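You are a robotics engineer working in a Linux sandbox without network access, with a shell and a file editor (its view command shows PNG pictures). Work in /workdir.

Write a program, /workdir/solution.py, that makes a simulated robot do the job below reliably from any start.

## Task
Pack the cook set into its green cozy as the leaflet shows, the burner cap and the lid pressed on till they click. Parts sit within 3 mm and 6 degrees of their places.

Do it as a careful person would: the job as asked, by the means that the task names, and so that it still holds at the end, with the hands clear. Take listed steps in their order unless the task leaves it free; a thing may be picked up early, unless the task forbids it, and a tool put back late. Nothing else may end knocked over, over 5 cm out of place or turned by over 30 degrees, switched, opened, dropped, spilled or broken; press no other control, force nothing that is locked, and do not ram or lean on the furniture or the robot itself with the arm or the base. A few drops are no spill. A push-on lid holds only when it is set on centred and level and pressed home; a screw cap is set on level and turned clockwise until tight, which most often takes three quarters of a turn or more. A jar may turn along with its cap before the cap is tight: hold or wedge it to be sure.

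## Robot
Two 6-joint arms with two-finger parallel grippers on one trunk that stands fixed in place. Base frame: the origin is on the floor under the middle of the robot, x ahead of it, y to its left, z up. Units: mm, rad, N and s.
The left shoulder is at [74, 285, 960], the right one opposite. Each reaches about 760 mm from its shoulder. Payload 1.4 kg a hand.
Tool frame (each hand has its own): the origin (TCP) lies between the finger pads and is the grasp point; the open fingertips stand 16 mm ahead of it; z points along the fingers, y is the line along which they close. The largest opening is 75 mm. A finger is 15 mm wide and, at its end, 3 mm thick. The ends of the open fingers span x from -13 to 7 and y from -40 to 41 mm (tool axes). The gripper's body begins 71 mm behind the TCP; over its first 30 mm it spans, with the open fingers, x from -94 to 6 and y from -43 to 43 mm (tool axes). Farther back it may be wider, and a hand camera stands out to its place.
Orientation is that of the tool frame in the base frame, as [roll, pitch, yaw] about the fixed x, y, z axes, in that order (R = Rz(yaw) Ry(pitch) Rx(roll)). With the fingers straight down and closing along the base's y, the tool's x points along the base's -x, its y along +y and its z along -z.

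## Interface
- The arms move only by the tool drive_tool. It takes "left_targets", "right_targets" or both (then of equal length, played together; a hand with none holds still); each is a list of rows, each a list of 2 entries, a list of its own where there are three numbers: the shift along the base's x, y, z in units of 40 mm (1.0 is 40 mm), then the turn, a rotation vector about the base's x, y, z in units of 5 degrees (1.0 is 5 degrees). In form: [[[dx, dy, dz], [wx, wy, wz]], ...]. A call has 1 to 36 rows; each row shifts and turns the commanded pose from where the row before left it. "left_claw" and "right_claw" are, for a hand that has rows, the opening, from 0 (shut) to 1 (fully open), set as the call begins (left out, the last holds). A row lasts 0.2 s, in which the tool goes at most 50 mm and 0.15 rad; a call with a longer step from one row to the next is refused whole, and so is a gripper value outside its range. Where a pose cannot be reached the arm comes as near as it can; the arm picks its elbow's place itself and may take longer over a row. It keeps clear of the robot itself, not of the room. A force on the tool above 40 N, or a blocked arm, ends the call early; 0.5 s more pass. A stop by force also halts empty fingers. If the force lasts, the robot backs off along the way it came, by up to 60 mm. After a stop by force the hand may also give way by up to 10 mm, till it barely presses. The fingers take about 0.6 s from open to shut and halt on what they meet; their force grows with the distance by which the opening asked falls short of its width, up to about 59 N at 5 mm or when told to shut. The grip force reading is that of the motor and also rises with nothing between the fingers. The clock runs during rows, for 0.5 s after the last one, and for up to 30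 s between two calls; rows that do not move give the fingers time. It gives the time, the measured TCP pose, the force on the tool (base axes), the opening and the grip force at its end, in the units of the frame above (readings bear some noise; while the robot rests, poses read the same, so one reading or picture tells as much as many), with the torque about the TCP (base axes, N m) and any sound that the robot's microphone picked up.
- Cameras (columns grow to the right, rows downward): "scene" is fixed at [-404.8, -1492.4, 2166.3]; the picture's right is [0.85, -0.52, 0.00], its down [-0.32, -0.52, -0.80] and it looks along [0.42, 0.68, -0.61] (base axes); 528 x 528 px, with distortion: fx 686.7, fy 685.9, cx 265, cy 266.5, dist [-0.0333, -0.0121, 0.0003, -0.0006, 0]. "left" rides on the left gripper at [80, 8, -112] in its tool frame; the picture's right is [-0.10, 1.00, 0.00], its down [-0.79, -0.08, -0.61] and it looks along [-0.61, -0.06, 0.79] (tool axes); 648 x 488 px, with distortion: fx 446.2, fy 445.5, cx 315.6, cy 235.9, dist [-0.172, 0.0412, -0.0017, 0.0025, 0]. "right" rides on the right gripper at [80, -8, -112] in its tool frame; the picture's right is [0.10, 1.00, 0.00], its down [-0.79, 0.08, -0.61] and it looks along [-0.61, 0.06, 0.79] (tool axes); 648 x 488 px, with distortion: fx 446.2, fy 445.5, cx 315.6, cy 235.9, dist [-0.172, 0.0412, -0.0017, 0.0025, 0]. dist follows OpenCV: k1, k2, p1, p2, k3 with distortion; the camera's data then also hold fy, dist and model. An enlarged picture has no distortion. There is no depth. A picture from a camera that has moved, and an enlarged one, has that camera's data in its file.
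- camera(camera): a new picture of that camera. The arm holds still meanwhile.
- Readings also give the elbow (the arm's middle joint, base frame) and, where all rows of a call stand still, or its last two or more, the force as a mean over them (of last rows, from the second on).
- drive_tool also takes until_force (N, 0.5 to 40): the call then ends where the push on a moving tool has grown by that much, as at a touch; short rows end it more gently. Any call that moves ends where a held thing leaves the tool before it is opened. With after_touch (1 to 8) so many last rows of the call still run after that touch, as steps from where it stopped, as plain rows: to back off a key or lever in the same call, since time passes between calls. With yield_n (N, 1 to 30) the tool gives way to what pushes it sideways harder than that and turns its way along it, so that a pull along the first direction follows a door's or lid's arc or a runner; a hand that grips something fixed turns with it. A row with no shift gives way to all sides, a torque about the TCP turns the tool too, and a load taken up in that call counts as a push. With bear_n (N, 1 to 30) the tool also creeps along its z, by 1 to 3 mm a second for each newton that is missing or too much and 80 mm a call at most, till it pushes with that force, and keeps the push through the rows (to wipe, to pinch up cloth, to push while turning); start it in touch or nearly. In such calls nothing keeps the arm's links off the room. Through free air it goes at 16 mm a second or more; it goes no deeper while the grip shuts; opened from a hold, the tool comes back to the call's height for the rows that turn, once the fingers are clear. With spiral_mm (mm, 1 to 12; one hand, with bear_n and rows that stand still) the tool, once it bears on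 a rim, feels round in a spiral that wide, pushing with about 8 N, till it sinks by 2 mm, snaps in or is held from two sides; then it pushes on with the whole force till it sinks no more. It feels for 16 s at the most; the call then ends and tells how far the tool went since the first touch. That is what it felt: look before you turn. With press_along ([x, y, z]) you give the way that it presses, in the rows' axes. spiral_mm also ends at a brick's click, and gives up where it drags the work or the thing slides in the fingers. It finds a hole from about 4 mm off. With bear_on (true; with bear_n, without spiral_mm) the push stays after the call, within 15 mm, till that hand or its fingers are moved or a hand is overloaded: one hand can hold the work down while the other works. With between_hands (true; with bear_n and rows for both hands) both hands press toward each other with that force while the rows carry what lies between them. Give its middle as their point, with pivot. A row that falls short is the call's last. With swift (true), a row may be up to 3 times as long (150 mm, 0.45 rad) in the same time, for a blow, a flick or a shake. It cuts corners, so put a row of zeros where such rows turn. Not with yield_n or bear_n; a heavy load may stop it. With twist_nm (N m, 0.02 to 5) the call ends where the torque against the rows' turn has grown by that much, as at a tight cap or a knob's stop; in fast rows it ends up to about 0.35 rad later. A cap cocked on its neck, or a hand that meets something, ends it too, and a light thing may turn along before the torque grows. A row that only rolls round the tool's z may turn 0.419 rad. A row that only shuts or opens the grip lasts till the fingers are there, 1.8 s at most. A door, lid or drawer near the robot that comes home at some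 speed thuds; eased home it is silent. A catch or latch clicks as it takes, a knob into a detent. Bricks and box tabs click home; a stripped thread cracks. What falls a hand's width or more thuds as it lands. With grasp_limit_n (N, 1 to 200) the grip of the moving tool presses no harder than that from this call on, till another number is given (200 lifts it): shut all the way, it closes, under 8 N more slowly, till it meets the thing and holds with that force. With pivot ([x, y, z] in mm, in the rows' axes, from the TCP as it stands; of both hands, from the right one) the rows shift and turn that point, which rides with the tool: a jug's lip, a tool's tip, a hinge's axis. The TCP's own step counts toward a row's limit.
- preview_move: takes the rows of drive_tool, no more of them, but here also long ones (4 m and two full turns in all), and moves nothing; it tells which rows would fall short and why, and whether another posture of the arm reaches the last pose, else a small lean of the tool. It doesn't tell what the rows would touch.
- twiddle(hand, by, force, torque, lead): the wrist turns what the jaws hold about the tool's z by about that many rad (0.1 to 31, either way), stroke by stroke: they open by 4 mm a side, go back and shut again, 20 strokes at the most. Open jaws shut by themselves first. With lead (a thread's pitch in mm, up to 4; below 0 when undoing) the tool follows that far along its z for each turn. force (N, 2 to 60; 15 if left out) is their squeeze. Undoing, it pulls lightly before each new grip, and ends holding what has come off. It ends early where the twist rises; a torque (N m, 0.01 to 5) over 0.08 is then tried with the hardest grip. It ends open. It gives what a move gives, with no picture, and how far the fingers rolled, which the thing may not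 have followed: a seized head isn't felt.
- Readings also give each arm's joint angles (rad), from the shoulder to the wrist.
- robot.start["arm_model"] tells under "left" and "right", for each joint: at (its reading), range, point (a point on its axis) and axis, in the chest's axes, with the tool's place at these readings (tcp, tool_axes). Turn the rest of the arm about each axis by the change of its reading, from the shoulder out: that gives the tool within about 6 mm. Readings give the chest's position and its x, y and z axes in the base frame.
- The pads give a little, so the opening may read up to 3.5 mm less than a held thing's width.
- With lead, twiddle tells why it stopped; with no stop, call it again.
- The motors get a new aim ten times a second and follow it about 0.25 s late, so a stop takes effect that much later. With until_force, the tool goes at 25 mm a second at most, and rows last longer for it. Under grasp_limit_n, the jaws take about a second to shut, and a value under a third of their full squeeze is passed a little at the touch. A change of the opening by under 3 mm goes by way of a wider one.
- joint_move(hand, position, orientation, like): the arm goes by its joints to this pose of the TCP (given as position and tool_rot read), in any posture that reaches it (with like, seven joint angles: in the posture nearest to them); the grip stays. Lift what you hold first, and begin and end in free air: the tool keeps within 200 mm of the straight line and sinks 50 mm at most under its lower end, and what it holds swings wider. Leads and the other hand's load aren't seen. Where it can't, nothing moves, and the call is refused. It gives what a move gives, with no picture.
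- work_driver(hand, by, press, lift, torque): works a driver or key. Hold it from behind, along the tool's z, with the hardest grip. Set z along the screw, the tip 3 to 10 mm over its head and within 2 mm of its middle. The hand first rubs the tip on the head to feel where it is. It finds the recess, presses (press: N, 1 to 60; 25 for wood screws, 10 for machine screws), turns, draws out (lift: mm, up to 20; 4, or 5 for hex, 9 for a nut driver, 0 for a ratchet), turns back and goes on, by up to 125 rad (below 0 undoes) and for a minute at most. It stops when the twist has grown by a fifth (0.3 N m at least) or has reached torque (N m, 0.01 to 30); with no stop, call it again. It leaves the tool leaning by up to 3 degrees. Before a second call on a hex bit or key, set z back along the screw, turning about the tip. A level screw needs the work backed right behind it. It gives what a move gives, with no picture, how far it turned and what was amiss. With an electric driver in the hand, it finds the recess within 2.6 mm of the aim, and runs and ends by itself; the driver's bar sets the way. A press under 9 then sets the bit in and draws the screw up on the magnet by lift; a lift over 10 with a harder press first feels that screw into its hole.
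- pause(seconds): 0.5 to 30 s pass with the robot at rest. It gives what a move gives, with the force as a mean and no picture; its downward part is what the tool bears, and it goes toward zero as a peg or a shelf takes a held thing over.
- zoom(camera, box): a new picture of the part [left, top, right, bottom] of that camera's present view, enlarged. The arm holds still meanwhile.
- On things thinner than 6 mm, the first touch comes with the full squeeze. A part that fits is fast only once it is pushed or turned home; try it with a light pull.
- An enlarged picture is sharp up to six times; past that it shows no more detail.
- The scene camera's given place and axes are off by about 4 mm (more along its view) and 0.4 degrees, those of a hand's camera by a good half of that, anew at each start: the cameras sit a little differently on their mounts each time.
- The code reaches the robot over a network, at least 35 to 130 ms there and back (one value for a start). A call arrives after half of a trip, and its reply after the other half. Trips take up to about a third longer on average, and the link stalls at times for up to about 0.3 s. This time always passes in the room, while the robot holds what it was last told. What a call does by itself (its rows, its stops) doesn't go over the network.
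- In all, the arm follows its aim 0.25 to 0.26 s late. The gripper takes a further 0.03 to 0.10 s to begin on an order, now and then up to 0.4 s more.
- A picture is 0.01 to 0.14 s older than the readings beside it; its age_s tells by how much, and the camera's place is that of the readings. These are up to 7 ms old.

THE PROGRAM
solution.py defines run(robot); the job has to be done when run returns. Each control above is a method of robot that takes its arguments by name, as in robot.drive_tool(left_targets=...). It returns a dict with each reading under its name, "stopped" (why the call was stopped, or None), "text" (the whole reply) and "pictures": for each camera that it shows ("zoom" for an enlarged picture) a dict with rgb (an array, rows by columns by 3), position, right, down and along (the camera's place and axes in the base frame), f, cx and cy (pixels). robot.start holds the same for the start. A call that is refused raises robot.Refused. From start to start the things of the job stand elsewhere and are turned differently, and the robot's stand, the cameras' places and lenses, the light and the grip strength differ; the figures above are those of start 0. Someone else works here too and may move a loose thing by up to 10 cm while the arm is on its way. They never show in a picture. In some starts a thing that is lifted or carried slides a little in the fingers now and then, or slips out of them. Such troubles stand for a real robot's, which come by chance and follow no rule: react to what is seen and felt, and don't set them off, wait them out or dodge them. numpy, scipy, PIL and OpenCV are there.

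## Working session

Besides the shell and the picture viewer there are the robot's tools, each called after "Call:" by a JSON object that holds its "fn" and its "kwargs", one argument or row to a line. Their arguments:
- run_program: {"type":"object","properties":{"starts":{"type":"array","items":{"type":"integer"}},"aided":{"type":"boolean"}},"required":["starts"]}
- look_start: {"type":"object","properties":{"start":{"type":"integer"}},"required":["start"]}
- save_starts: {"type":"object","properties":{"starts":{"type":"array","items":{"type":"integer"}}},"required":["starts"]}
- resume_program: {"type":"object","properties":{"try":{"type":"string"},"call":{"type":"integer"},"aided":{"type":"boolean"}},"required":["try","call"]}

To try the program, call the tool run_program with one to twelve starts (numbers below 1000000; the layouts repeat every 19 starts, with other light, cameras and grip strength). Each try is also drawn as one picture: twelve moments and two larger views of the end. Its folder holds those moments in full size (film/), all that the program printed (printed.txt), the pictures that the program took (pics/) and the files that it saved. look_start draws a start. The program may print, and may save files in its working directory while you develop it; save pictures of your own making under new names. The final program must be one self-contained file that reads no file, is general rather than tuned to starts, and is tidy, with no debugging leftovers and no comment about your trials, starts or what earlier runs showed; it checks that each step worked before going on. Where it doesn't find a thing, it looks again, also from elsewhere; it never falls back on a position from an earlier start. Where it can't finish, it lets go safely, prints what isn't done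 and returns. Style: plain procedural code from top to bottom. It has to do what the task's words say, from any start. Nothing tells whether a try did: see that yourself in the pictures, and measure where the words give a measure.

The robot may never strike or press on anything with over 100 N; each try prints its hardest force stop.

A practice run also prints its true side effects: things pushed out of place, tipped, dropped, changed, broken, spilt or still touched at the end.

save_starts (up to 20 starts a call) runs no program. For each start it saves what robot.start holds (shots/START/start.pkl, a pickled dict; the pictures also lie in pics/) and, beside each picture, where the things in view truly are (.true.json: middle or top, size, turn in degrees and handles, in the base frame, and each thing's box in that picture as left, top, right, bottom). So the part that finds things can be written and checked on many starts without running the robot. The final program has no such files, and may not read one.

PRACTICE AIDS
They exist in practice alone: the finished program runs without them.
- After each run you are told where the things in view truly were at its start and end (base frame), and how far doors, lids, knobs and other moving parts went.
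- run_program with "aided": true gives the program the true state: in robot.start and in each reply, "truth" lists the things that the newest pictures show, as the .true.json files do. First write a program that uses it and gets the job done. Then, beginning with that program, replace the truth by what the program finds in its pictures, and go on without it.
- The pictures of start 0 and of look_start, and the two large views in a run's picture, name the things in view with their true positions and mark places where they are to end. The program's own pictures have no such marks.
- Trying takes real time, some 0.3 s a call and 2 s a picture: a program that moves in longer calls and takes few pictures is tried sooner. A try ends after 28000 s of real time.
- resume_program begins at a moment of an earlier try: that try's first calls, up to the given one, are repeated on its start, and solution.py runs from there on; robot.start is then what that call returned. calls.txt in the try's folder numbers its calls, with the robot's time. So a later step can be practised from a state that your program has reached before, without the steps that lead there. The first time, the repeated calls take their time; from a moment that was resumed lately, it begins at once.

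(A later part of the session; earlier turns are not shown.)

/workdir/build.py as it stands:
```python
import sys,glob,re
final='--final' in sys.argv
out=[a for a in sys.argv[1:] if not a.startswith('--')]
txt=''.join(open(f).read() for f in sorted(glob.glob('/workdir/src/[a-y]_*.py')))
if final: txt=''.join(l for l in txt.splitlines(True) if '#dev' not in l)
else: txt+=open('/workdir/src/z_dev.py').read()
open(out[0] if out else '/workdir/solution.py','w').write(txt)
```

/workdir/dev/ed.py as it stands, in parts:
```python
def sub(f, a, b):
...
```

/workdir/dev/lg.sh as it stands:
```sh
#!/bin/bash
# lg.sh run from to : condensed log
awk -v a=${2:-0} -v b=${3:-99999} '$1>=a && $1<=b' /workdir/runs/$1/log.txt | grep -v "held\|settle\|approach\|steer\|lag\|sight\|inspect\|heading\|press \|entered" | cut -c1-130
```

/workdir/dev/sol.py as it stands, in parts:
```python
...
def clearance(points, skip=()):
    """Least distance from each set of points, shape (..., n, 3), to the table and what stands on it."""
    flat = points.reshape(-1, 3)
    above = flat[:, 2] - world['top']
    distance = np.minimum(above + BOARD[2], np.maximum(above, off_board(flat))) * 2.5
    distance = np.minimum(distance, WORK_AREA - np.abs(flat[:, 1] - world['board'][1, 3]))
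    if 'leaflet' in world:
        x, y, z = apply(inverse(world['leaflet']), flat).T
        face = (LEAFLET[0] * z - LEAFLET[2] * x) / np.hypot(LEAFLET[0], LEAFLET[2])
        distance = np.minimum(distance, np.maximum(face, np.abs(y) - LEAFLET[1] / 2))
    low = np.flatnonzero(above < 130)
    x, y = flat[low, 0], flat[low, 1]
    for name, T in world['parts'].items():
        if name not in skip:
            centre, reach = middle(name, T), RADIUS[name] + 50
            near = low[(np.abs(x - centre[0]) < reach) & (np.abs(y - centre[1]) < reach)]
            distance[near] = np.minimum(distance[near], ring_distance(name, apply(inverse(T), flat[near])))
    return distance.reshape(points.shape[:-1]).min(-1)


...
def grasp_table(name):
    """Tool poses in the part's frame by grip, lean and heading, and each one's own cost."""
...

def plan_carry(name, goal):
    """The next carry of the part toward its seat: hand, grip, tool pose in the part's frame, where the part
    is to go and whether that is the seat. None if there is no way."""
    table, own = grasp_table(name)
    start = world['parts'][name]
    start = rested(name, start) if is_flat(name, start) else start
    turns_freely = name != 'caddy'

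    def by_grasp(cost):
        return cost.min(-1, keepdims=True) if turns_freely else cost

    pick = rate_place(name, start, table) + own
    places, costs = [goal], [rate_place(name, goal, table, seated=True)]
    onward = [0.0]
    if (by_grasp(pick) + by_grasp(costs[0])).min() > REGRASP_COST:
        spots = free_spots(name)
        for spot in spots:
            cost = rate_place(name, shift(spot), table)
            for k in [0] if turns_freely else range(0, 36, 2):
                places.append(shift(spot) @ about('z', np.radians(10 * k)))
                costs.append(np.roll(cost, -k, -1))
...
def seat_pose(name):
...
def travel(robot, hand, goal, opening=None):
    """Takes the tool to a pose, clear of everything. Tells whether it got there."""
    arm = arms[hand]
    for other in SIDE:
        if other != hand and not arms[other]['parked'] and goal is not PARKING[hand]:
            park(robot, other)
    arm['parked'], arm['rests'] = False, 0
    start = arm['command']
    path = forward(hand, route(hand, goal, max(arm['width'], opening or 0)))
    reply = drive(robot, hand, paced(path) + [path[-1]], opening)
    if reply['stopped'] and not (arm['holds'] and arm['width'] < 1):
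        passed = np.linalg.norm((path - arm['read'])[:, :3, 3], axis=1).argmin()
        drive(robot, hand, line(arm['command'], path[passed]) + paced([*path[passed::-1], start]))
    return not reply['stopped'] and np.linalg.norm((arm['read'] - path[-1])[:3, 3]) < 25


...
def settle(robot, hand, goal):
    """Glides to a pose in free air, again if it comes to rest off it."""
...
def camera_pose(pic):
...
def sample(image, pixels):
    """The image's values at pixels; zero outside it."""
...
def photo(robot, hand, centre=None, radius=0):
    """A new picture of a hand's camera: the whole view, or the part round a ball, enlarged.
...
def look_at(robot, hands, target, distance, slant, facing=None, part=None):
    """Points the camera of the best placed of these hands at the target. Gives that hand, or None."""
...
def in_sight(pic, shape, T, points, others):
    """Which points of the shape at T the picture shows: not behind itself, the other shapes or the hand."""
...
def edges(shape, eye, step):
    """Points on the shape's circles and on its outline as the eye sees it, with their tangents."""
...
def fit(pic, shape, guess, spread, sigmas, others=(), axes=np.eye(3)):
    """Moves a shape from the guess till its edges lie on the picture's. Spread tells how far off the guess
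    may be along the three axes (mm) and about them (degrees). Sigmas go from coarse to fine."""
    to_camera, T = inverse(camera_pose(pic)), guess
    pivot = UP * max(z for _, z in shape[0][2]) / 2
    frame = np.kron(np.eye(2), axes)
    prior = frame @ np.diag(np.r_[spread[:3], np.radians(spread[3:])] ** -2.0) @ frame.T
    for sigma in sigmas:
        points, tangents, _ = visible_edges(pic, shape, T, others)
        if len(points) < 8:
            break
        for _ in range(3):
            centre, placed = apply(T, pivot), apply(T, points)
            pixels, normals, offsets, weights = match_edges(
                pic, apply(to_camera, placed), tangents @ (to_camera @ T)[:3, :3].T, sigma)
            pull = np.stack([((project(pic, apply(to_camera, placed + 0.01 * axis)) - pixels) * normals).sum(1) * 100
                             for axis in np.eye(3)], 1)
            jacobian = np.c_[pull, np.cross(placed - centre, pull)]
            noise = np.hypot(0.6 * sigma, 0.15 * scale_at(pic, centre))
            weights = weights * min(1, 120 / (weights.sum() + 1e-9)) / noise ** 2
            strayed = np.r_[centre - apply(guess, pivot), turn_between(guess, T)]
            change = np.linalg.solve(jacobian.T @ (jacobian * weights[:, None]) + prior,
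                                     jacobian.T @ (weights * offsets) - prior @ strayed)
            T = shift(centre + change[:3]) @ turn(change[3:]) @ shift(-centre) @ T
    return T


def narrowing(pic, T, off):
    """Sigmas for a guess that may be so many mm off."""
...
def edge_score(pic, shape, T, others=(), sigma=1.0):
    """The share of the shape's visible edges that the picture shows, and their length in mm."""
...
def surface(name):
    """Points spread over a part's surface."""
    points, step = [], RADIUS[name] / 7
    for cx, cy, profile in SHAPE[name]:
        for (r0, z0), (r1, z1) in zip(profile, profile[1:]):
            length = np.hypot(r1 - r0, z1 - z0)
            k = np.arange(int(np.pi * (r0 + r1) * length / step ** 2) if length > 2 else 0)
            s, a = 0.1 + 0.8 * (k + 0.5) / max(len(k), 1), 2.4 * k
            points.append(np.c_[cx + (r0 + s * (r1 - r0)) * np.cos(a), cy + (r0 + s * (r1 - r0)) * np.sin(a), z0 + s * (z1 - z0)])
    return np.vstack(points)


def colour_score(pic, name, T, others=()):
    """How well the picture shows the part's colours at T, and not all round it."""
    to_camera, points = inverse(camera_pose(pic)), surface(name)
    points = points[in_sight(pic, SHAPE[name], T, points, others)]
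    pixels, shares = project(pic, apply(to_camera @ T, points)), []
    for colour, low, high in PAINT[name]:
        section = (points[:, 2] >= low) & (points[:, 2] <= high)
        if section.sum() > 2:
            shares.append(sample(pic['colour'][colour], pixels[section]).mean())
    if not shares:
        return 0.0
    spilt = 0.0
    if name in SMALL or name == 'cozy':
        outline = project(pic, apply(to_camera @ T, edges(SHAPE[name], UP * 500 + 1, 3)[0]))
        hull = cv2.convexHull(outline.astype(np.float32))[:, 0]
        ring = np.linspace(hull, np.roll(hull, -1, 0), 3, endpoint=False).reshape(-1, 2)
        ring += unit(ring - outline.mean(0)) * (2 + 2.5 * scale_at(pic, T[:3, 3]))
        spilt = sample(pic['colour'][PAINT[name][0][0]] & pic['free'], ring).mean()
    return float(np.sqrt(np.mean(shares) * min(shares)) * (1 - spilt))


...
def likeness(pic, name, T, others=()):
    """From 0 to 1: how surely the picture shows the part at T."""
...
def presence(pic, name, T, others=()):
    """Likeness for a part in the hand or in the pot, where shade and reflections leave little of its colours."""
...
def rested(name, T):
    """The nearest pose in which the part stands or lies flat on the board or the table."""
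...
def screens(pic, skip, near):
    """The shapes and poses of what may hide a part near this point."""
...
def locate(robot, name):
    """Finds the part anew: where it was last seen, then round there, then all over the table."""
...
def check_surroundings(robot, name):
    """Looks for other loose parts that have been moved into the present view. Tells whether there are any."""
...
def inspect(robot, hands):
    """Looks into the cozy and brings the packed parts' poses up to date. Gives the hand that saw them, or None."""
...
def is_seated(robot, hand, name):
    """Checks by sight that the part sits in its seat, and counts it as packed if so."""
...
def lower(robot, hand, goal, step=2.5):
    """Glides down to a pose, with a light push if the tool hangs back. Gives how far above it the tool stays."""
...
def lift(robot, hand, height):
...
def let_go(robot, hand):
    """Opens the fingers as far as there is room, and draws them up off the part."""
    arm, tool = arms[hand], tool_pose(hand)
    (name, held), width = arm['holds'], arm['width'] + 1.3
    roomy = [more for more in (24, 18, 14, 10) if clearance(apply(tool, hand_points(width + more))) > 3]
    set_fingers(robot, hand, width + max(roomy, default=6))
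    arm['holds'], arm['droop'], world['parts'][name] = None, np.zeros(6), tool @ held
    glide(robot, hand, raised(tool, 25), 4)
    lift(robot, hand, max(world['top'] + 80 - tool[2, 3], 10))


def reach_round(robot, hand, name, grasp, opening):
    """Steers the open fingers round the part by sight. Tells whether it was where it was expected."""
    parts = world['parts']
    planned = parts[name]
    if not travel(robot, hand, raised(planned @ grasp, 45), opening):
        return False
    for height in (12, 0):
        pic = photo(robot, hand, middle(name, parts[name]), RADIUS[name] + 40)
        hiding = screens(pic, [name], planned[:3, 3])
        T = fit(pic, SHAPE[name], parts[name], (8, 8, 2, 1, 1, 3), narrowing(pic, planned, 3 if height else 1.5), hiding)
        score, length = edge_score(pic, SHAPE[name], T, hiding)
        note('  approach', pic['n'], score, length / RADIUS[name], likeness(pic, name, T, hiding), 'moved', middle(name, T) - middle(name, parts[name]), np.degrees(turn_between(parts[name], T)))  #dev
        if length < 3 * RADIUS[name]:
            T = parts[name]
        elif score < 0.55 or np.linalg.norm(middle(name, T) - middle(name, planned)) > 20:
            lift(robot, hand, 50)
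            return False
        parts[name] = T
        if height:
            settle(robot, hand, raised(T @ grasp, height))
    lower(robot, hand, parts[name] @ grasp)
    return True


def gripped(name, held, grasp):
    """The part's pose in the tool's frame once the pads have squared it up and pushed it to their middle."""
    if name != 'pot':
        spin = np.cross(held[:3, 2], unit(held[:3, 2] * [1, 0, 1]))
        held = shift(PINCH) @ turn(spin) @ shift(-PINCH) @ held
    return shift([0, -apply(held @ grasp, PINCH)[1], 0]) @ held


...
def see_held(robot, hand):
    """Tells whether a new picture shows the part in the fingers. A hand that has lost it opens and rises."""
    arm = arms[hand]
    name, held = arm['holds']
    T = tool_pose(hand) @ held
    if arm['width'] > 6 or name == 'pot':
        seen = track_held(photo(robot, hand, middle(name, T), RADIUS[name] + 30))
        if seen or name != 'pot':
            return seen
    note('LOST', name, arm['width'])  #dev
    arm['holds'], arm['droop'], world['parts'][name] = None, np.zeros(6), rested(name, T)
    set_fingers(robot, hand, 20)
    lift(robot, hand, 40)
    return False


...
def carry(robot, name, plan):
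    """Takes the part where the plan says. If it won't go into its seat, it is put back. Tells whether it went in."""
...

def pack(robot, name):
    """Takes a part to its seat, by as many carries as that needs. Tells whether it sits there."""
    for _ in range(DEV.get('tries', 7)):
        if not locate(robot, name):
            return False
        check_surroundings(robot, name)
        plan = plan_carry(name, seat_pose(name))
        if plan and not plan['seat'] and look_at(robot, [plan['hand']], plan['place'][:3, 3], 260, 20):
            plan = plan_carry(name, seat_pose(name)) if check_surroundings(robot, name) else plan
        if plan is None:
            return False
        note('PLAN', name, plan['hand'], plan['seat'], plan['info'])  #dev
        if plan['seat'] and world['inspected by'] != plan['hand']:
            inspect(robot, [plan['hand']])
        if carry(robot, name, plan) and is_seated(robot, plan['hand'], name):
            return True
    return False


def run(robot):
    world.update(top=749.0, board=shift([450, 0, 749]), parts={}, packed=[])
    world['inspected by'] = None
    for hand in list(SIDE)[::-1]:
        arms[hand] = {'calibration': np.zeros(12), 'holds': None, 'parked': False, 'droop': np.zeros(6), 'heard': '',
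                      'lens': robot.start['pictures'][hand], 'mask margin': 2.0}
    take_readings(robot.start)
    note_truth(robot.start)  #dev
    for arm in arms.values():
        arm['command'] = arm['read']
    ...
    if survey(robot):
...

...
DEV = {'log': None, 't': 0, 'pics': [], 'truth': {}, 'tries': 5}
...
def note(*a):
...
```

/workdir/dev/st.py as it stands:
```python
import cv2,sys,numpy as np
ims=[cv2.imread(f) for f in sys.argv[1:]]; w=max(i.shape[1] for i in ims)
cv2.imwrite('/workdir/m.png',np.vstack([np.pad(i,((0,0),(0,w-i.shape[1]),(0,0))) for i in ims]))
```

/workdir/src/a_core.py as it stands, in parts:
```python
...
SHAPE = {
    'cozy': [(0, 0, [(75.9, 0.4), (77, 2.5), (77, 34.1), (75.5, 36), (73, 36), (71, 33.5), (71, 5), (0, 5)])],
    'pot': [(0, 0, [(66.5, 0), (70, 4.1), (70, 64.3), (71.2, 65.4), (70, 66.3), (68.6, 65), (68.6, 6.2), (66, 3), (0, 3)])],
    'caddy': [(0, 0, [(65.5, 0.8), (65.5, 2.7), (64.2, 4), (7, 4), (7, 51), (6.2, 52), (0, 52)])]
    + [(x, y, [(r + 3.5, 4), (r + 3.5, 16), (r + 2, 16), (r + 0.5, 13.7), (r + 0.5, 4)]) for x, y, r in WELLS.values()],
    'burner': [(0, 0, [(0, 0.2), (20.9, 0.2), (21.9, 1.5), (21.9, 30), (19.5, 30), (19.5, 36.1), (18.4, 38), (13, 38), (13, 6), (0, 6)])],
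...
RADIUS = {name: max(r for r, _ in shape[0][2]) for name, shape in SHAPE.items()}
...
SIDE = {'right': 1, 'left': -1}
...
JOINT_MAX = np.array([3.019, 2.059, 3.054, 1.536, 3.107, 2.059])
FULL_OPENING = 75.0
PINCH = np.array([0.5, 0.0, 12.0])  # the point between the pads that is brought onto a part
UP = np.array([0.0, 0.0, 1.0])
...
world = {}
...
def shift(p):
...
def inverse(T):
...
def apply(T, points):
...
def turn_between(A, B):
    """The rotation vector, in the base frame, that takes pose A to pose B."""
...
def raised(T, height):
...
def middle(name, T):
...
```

```bash
cd /workdir && python3 build.py; cut -c1-420 runs/023_start6/log.txt
```

```text
    0 [100, 0, 700] right hand would fall short: row 1, 2 (row 1: joint 4 at its end (1 is at the shoulder); short by 299.0 mm and 0.0 rad; no clear posture reaches the last pose from here)
    0 [140, 0, 700] right hand would fall short: row 2 (row 2: the arm would meet the other arm; short by 263.0 mm and 0.0 rad; no clear posture reaches the last pose from here)
    0 [180, 0, 700] right hand would fall short: row 1, 2 (row 1: the arm would meet the other arm; short by 30.0 mm and 0.0 rad; no clear posture reaches the last pose from here)
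    0 [220, 0, 700] right hand would fall short: row 1, 2 (row 1: the arm would meet the other arm; short by 46.0 mm and 0.0 rad; no clear posture reaches the last pose from here; it does with the tool turned by [0.367, 0.367, 0.0] rad about the base axes)
    0 [260, 0, 700] right hand would fall short: row 1, 2 (row 1: the arm would meet the other arm; short by 80.0 mm and 0.0 rad; no clear posture reaches the last pose from here; it does with the tool turned by [0.0, 0.262, 0.0] rad about the base axes)
    0 -300 760 0 right hand would fall short: row 3 (row 3: the arm would meet the robot's body; short by 55.0 mm and 0.0 rad; no clear posture reaches the last pose from here)
    0 -300 760 0.50 right hand would fall short: row 3 (row 3: the arm would meet the robot's body; short by 163.0 mm and 0.0 rad; no clear posture reaches the last pose from here)
    0 -300 790 0 right hand would fall short: row 3 (row 3: the arm would meet the robot's body; short by 56.0 mm and 0.0 rad; no clear posture reaches the last pose from here)
    0 -300 790 0.50 right hand would fall short: row 3 (row 3: the arm would meet the robot's body; short by 163.0 mm and 0.0 rad; no clear posture reaches the last pose from here)
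    0 -300 820 0 right hand would fall short: row 3 (row 3: the arm would meet the robot's body; short by 77.0 mm and 0.0 rad; no clear posture reaches the last pose from here)
    0 -300 820 0.50 right hand would fall short: row 3 (row 3: the arm would meet the robot's body; short by 102.0 mm and 0.0 rad; no clear posture reaches the last pose from here)
    0 -300 850 0 right hand would fall short: row 3 (row 3: the arm would meet the robot's body; short by 78.0 mm and 0.0 rad; no clear posture reaches the last pose from here)
    0 -300 850 0.50 right hand would fall short: row 3 (row 3: the arm would meet the robot's body; short by 111.0 mm and 0.0 rad; no clear posture reaches the last pose from here)
    0 -300 880 0 right hand would fall short: row 3 (row 3: the arm would meet the robot's body; short by 71.0 mm and 0.0 rad; no clear posture reaches the last pose from here)
    0 -300 880 0.50 right hand would fall short: row 3 (row 3: the arm would meet the robot's body; short by 125.0 mm and 0.0 rad; no clear posture reaches the last pose from here)
    0 -100 760 0 right hand would fall short: row 3 (row 3: the arm would meet the other arm; short by 55.0 mm and 0.0 rad; no clear posture reaches the last pose from here)
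    0 -100 760 0.50 right hand would fall short: row 3 (row 3: the arm would meet the robot's body; short by 164.0 mm and 0.0 rad; no clear posture reaches the last pose from here)
    0 -100 790 0 right hand would fall short: row 3 (row 3: the arm would meet the other arm; short by 90.0 mm and 0.0 rad; no clear posture reaches the last pose from here)
    0 -100 790 0.50 right hand would fall short: row 3 (row 3: the arm would meet the other arm; short by 218.0 mm and 0.0 rad; no clear posture reaches the last pose from here)
    0 -100 820 0 right hand would fall short: row 3 (row 3: the arm would meet the other arm; short by 142.0 mm and 0.0 rad; no clear posture reaches the last pose from here)
    0 -100 820 0.50 right hand would fall short: row 3 (row 3: the arm would meet the other arm; short by 227.0 mm and 0.0 rad; no clear posture reaches the last pose from here)
    0 -100 850 0 right hand would fall short: row 3 (row 3: the arm would meet the other arm; short by 185.0 mm and 0.0 rad; no clear posture reaches the last pose from here)
    0 -100 850 0.50 right hand would fall short: row 3 (row 3: the arm would meet the other arm; short by 227.0 mm and 0.0 rad; no clear posture reaches the last pose from here)
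    0 -100 880 0 right hand would fall short: row 3 (row 3: the arm would meet the other arm; short by 200.0 mm and 0.0 rad; no clear posture reaches the last pose from here; it does with the tool turned by [0.0, -0.262, 0.0] rad about the base axes)
    0 -100 880 0.50 right hand would fall short: row 3 (row 3: the arm would meet the other arm; short by 240.0 mm and 0.0 rad; another posture of the arm reaches the last pose)
```

```bash
cd /workdir && python3 - <<'EOF'
import sys; sys.path.insert(0,'dev')
from ed import sub
sub('a_core.py', "FULL_OPENING = 75.0\n", "MOUNT_FRONT, MOUNT_TOP, MOUNT_RADIUS = 168.0, 895.0, 70.0  # the plate that carries the arms, and their feet on it\nFULL_OPENING = 75.0\n")
sub('b_plan.py', '''    """Least distance from each set of points, shape (..., n, 3), to the table and what stands on it."""''',
 '''    """Least distance from each set of points, shape (..., n, 3), to the robot's body, the table and what stands on it."""''')
sub('b_plan.py', '''    if 'leaflet' in world:
        x, y, z = apply(inverse(world['leaflet']), flat).T''', '''    distance = np.minimum(distance, np.maximum(flat[:, 0] - MOUNT_FRONT, flat[:, 2] - MOUNT_TOP))
    distance = np.minimum(distance, np.hypot(flat[:, 0] - 60, np.abs(flat[:, 1]) - 300) - MOUNT_RADIUS)
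    if 'leaflet' in world:
        x, y, z = apply(inverse(world['leaflet']), flat).T''')
# colours: inner faces count little
sub('e_fit.py', '''    """Points spread over a part's surface."""
    points, step = [], RADIUS[name] / 7''', '''    """Points spread over a part's surface, and their weights: inner faces, which mirror other things, count little."""
    points, weights, step = [], [], RADIUS[name] / 7''')
sub('e_fit.py', '''z0 + s * (z1 - z0)])
    return np.vstack(points)
''', '''z0 + s * (z1 - z0)])
            weights += [0.1 if z1 < z0 else 1.0] * len(k)
    return np.vstack(points), np.array(weights)
''')
sub('e_fit.py', '''    to_camera, points = inverse(camera_pose(pic)), surface(name)
    points = points[in_sight(pic, SHAPE[name], T, points, others)]
''', '''    to_camera, (points, weights) = inverse(camera_pose(pic)), surface(name)
    index = in_sight(pic, SHAPE[name], T, points, others)
    points, weights = points[index], weights[index]
''')
sub('e_fit.py', "shares.append(sample(pic['colour'][colour], pixels[section]).mean())", "shares.append(np.average(sample(pic['colour'][colour], pixels[section]), weights=weights[section]))")
sub('e_fit.py', '''            T = shift(centre + change[:3]) @ turn''', '''            if len(shape) == 1:
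                change[3:] -= T[:3, 2] * (T[:3, 2] @ change[3:])
            T = shift(centre + change[:3]) @ turn''')
s=open('src/h_act.py').read()
a=s.index('def reach_round('); b=s.index('def gripped(')
s=s[:a]+'''def reach_round(robot, hand, name, grasp, opening):
    """Steers the open fingers round the part by sight. Tells whether they got there."""
    parts = world['parts']
    planned = parts[name]
    top = apply(planned, edges(SHAPE[name], UP * 500 + 1, 5)[0])[:, 2].max()
    if not travel(robot, hand, raised(planned @ grasp, top + 26 - apply(planned @ grasp, PINCH)[2]), opening):
        return False
    for first in (True, False):
        pic = photo(robot, hand, middle(name, parts[name]), RADIUS[name] + 40)
        hiding = screens(pic, [name], planned[:3, 3])
        offsets = np.r_[np.zeros((1, 3)), 6 * np.eye(3), -6 * np.eye(3)] if first else np.zeros((1, 3))
        fits = [fit(pic, SHAPE[name], shift(offset) @ parts[name], (8, 8, 3, 1, 1, 3), narrowing(pic, planned, 1.5 + first), hiding)
                for offset in offsets]
        T = max(fits, key=lambda T: presence(pic, name, T, hiding))
        score, length = edge_score(pic, SHAPE[name], T, hiding)
        note('  approach', pic['n'], score, length / RADIUS[name], likeness(pic, name, T, hiding), 'moved', middle(name, T) - middle(name, parts[name]), np.degrees(turn_between(parts[name], T)))  #dev
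        if length > 3 * RADIUS[name]:
            if score < 0.55 or np.linalg.norm(middle(name, T) - middle(name, planned)) > 20:
                break
            parts[name] = T
        if first:
            settle(robot, hand, raised(parts[name] @ grasp, 12))
        elif lower(robot, hand, parts[name] @ grasp) < 6:
            return True
    lift(robot, hand, 50)
    return False


'''+s[b:]
open('src/h_act.py','w').write(s)
sub('c_move.py', "    arm['parked'], arm['rests'] = False, 0\n", "    arm['parked'], arm['rests'], arm['droop'] = False, 0, np.zeros(6)\n")
sub('h_act.py', "    arm['holds'], arm['droop'], world['parts'][name] = None, np.zeros(6), tool @ held\n", "    arm['holds'], world['parts'][name] = None, tool @ held\n")
sub('h_act.py', "    arm['holds'], arm['droop'], world['parts'][name] = None, np.zeros(6), rested(name, T)\n", "    arm['holds'], world['parts'][name] = None, rested(name, T)\n")
sub('b_plan.py', '''def plan_carry(name, goal):
    """The next carry of the part toward its seat: hand, grip, tool pose in the part's frame, where the part
    is to go and whether that is the seat. None if there is no way."""
    table, own = grasp_table(name)
    start = world['parts'][name]
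''', '''def plan_carry(name, tried):
    """The next carry of the part toward its seat: hand, grip, tool pose in the part's frame, where the part
    is to go and whether that is the seat. Picks like those tried (hands and tool poses) are shunned.
    None if there is no way."""
    table, own = grasp_table(name)
    start, goal = world['parts'][name], seat_pose(name)
''')
sub('b_plan.py', '''    places, costs = [goal]''', '''    for hand, tool in tried:
        apart = inverse(tool) @ start @ table
        alike = np.clip((np.trace(apart, axis1=-2, axis2=-1) - 3.5) / 0.5, 0, 1) * (np.linalg.norm(apart[..., :3, 3], axis=-1) < 35)
        pick[list(SIDE).index(hand)] += 2 * alike
    places, costs = [goal]''')
s=open('src/h_act.py').read()
a=s.index('def pack('); b=s.index('def run(')
s=s[:a]+'''def pack(robot, name):
    """Takes a part to its seat, by as many carries as that needs. Tells whether it sits there."""
    tried = []
    for _ in range(DEV.get('tries', 7)):
        if not locate(robot, name):
            return False
        check_surroundings(robot, name)
        plan = plan_carry(name, tried)
        if plan and not plan['seat'] and look_at(robot, [plan['hand']], plan['place'][:3, 3], 260, 20):
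            plan = plan_carry(name, tried) if check_surroundings(robot, name) else plan
        if plan is None:
            return False
        note('PLAN', name, plan['hand'], plan['seat'], plan['info'])  #dev
        tried.append((plan['hand'], world['parts'][name] @ plan['grasp']))
        if plan['seat'] and world['inspected by'] != plan['hand']:
            inspect(robot, [plan['hand']])
        if carry(robot, name, plan) and is_seated(robot, plan['hand'], name):
            return True
    return False


'''+s[b:]
open('src/h_act.py','w').write(s)
EOF
python3 build.py && python3 build.py dev/sol.py; cat dev/p1.py; cat dev/s3.py | head -40;  python3 dev/v.py 022_start6 2 800 24r 25r
```

```text
import sys,time
from layouts import *
from sol import *
import sol
def setup(s,rng):
    d=things(s); world.clear(); world['top']=749.; world['parts']={}
    b=d['cook set board']['centre']; world['board']=shift([b[0],b[1],749])
    lf=d.get('cook set leaflet',dict(centre=[b[0]+280,b[1]+(30 if s!=2 else -87)],yaw=-90))
    world['leaflet']=shift([*lf['centre'][:2],740])@about('z',np.radians(lf['yaw']+90))@shift([-96,0,0])
    for n,N in NAME.items():
        t=d[N]; ti=np.radians(t['tilt']); a=rng.uniform(0,6.28)
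        if 1<t['tilt']<45:
            c=np.array(t['centre'],float); l=c-[b[0],b[1],0]
            a=(0 if l[0]>0 else np.pi) if abs(l[0])-150>abs(l[1])-380 else np.sign(l[1])*np.pi/2
        if s==2 and n=='flask': a=0
        R=about('z',a)@about('y',ti)@about('z',-a+np.radians(t['yaw']))
        world['parts'][n]=shift(t['centre'])@R@shift(-UP*HEIGHT[n]/2)
    for h in SIDE: arms[h]={'calibration':np.zeros(12)}
if __name__=='__main__':
  for s in map(int,sys.argv[1:]):
    setup(s,np.random.default_rng(s)); t0=time.time(); o=[]
    for n in ORDER:
        x=n[:4]+':'
        for k in range(5):
            p=plan_carry(n,seat_pose(n))
            if p is None: x+='NONE'; world['parts'][n]=seat_pose(n); break
            i=p['info'].split(); x+='%s%s%s'%(p['hand'][0].upper(),i[2],'' if i[0]=='g0' else "'")+('(%s)'%i[4] if p['seat'] else '>'); world['parts'][n]=p['place']
            if p['seat']: break
        o.append(x)
    print(s,' '.join(o),'%.0fs'%(time.time()-t0),flush=True)
from s1 import *
from show import sheet
ims=[]
for s in sys.argv[2:]:
    note('== start',s); P,S,tr=prepare(s,True); t0=time.time()
    c=np.median([(camera_pose(p)@p['cozy'])[:3,3] for p in P if 'cozy' in p],0)+UP*18; t=np.array(tr[NAME['cozy']]['centre'])
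    G=shift(c)@about('z',heading(world['board']))@shift(-t); o=[]
    for n in ORDER:
        true=apply(G,tr[NAME[n]]['centre']); pp=[p for p in P if p['tag']==n]
        if not pp: continue
        p=pp[-1]; r=search(p,n)
        if r[1] is None: o.append(n+' NONE'); continue
        s2,T2=polish(p,n,r)
        o+=[n[:4],'%.2f>%.2f'%(r[0],s2),'[%d %d %d]'%tuple(np.round(middle(n,T2)-true)),'t%.0f/%d |'%(tilt(T2),tr[NAME[n]]['tilt'])]
        if n=='measure': DEV['mouth']=1; mouth_score(p,T2); DEV['mouth']=0
        if s2<.5 or abs(tilt(T2)-tr[NAME[n]]['tilt'])>3:
            ims.append(draw(p,[(SHAPE[n],T2)])); cv2.putText(ims[-1],'%s %s %.2f'%(s,n,s2),(4,20),0,.8,(255,0,255),2)
    note(*o,'time %.0f'%(time.time()-t0))
if ims: sheet(ims,4,400,sys.argv[1])
```

View /workdir/m.png

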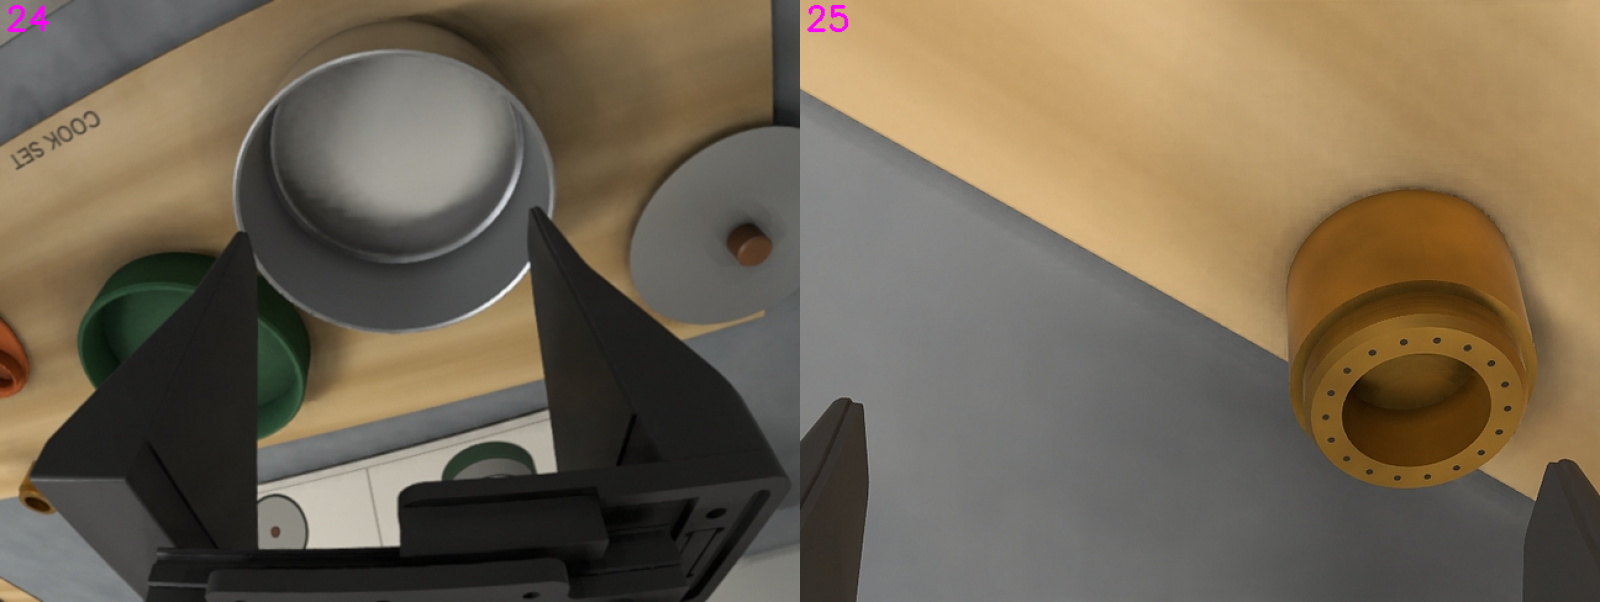

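```bash
cd /workdir; ls; wc -l src/*
```

```text
__pycache__
build.py
dev
exp.py
lib0.py
m.png
m1.png
m2.png
m3.png
m_scene0.png
m_scene1.png
mont.py
pics
runs
shots
solution.py
src
start0
tab.py
tab2.py
  244 src/a_core.py
  192 src/b_plan.py
  149 src/c_move.py
  111 src/d_see.py
  223 src/e_fit.py
  253 src/f_find.py
  242 src/g_track.py
  255 src/h_act.py
   51 src/z_dev.py
 1720 total
```

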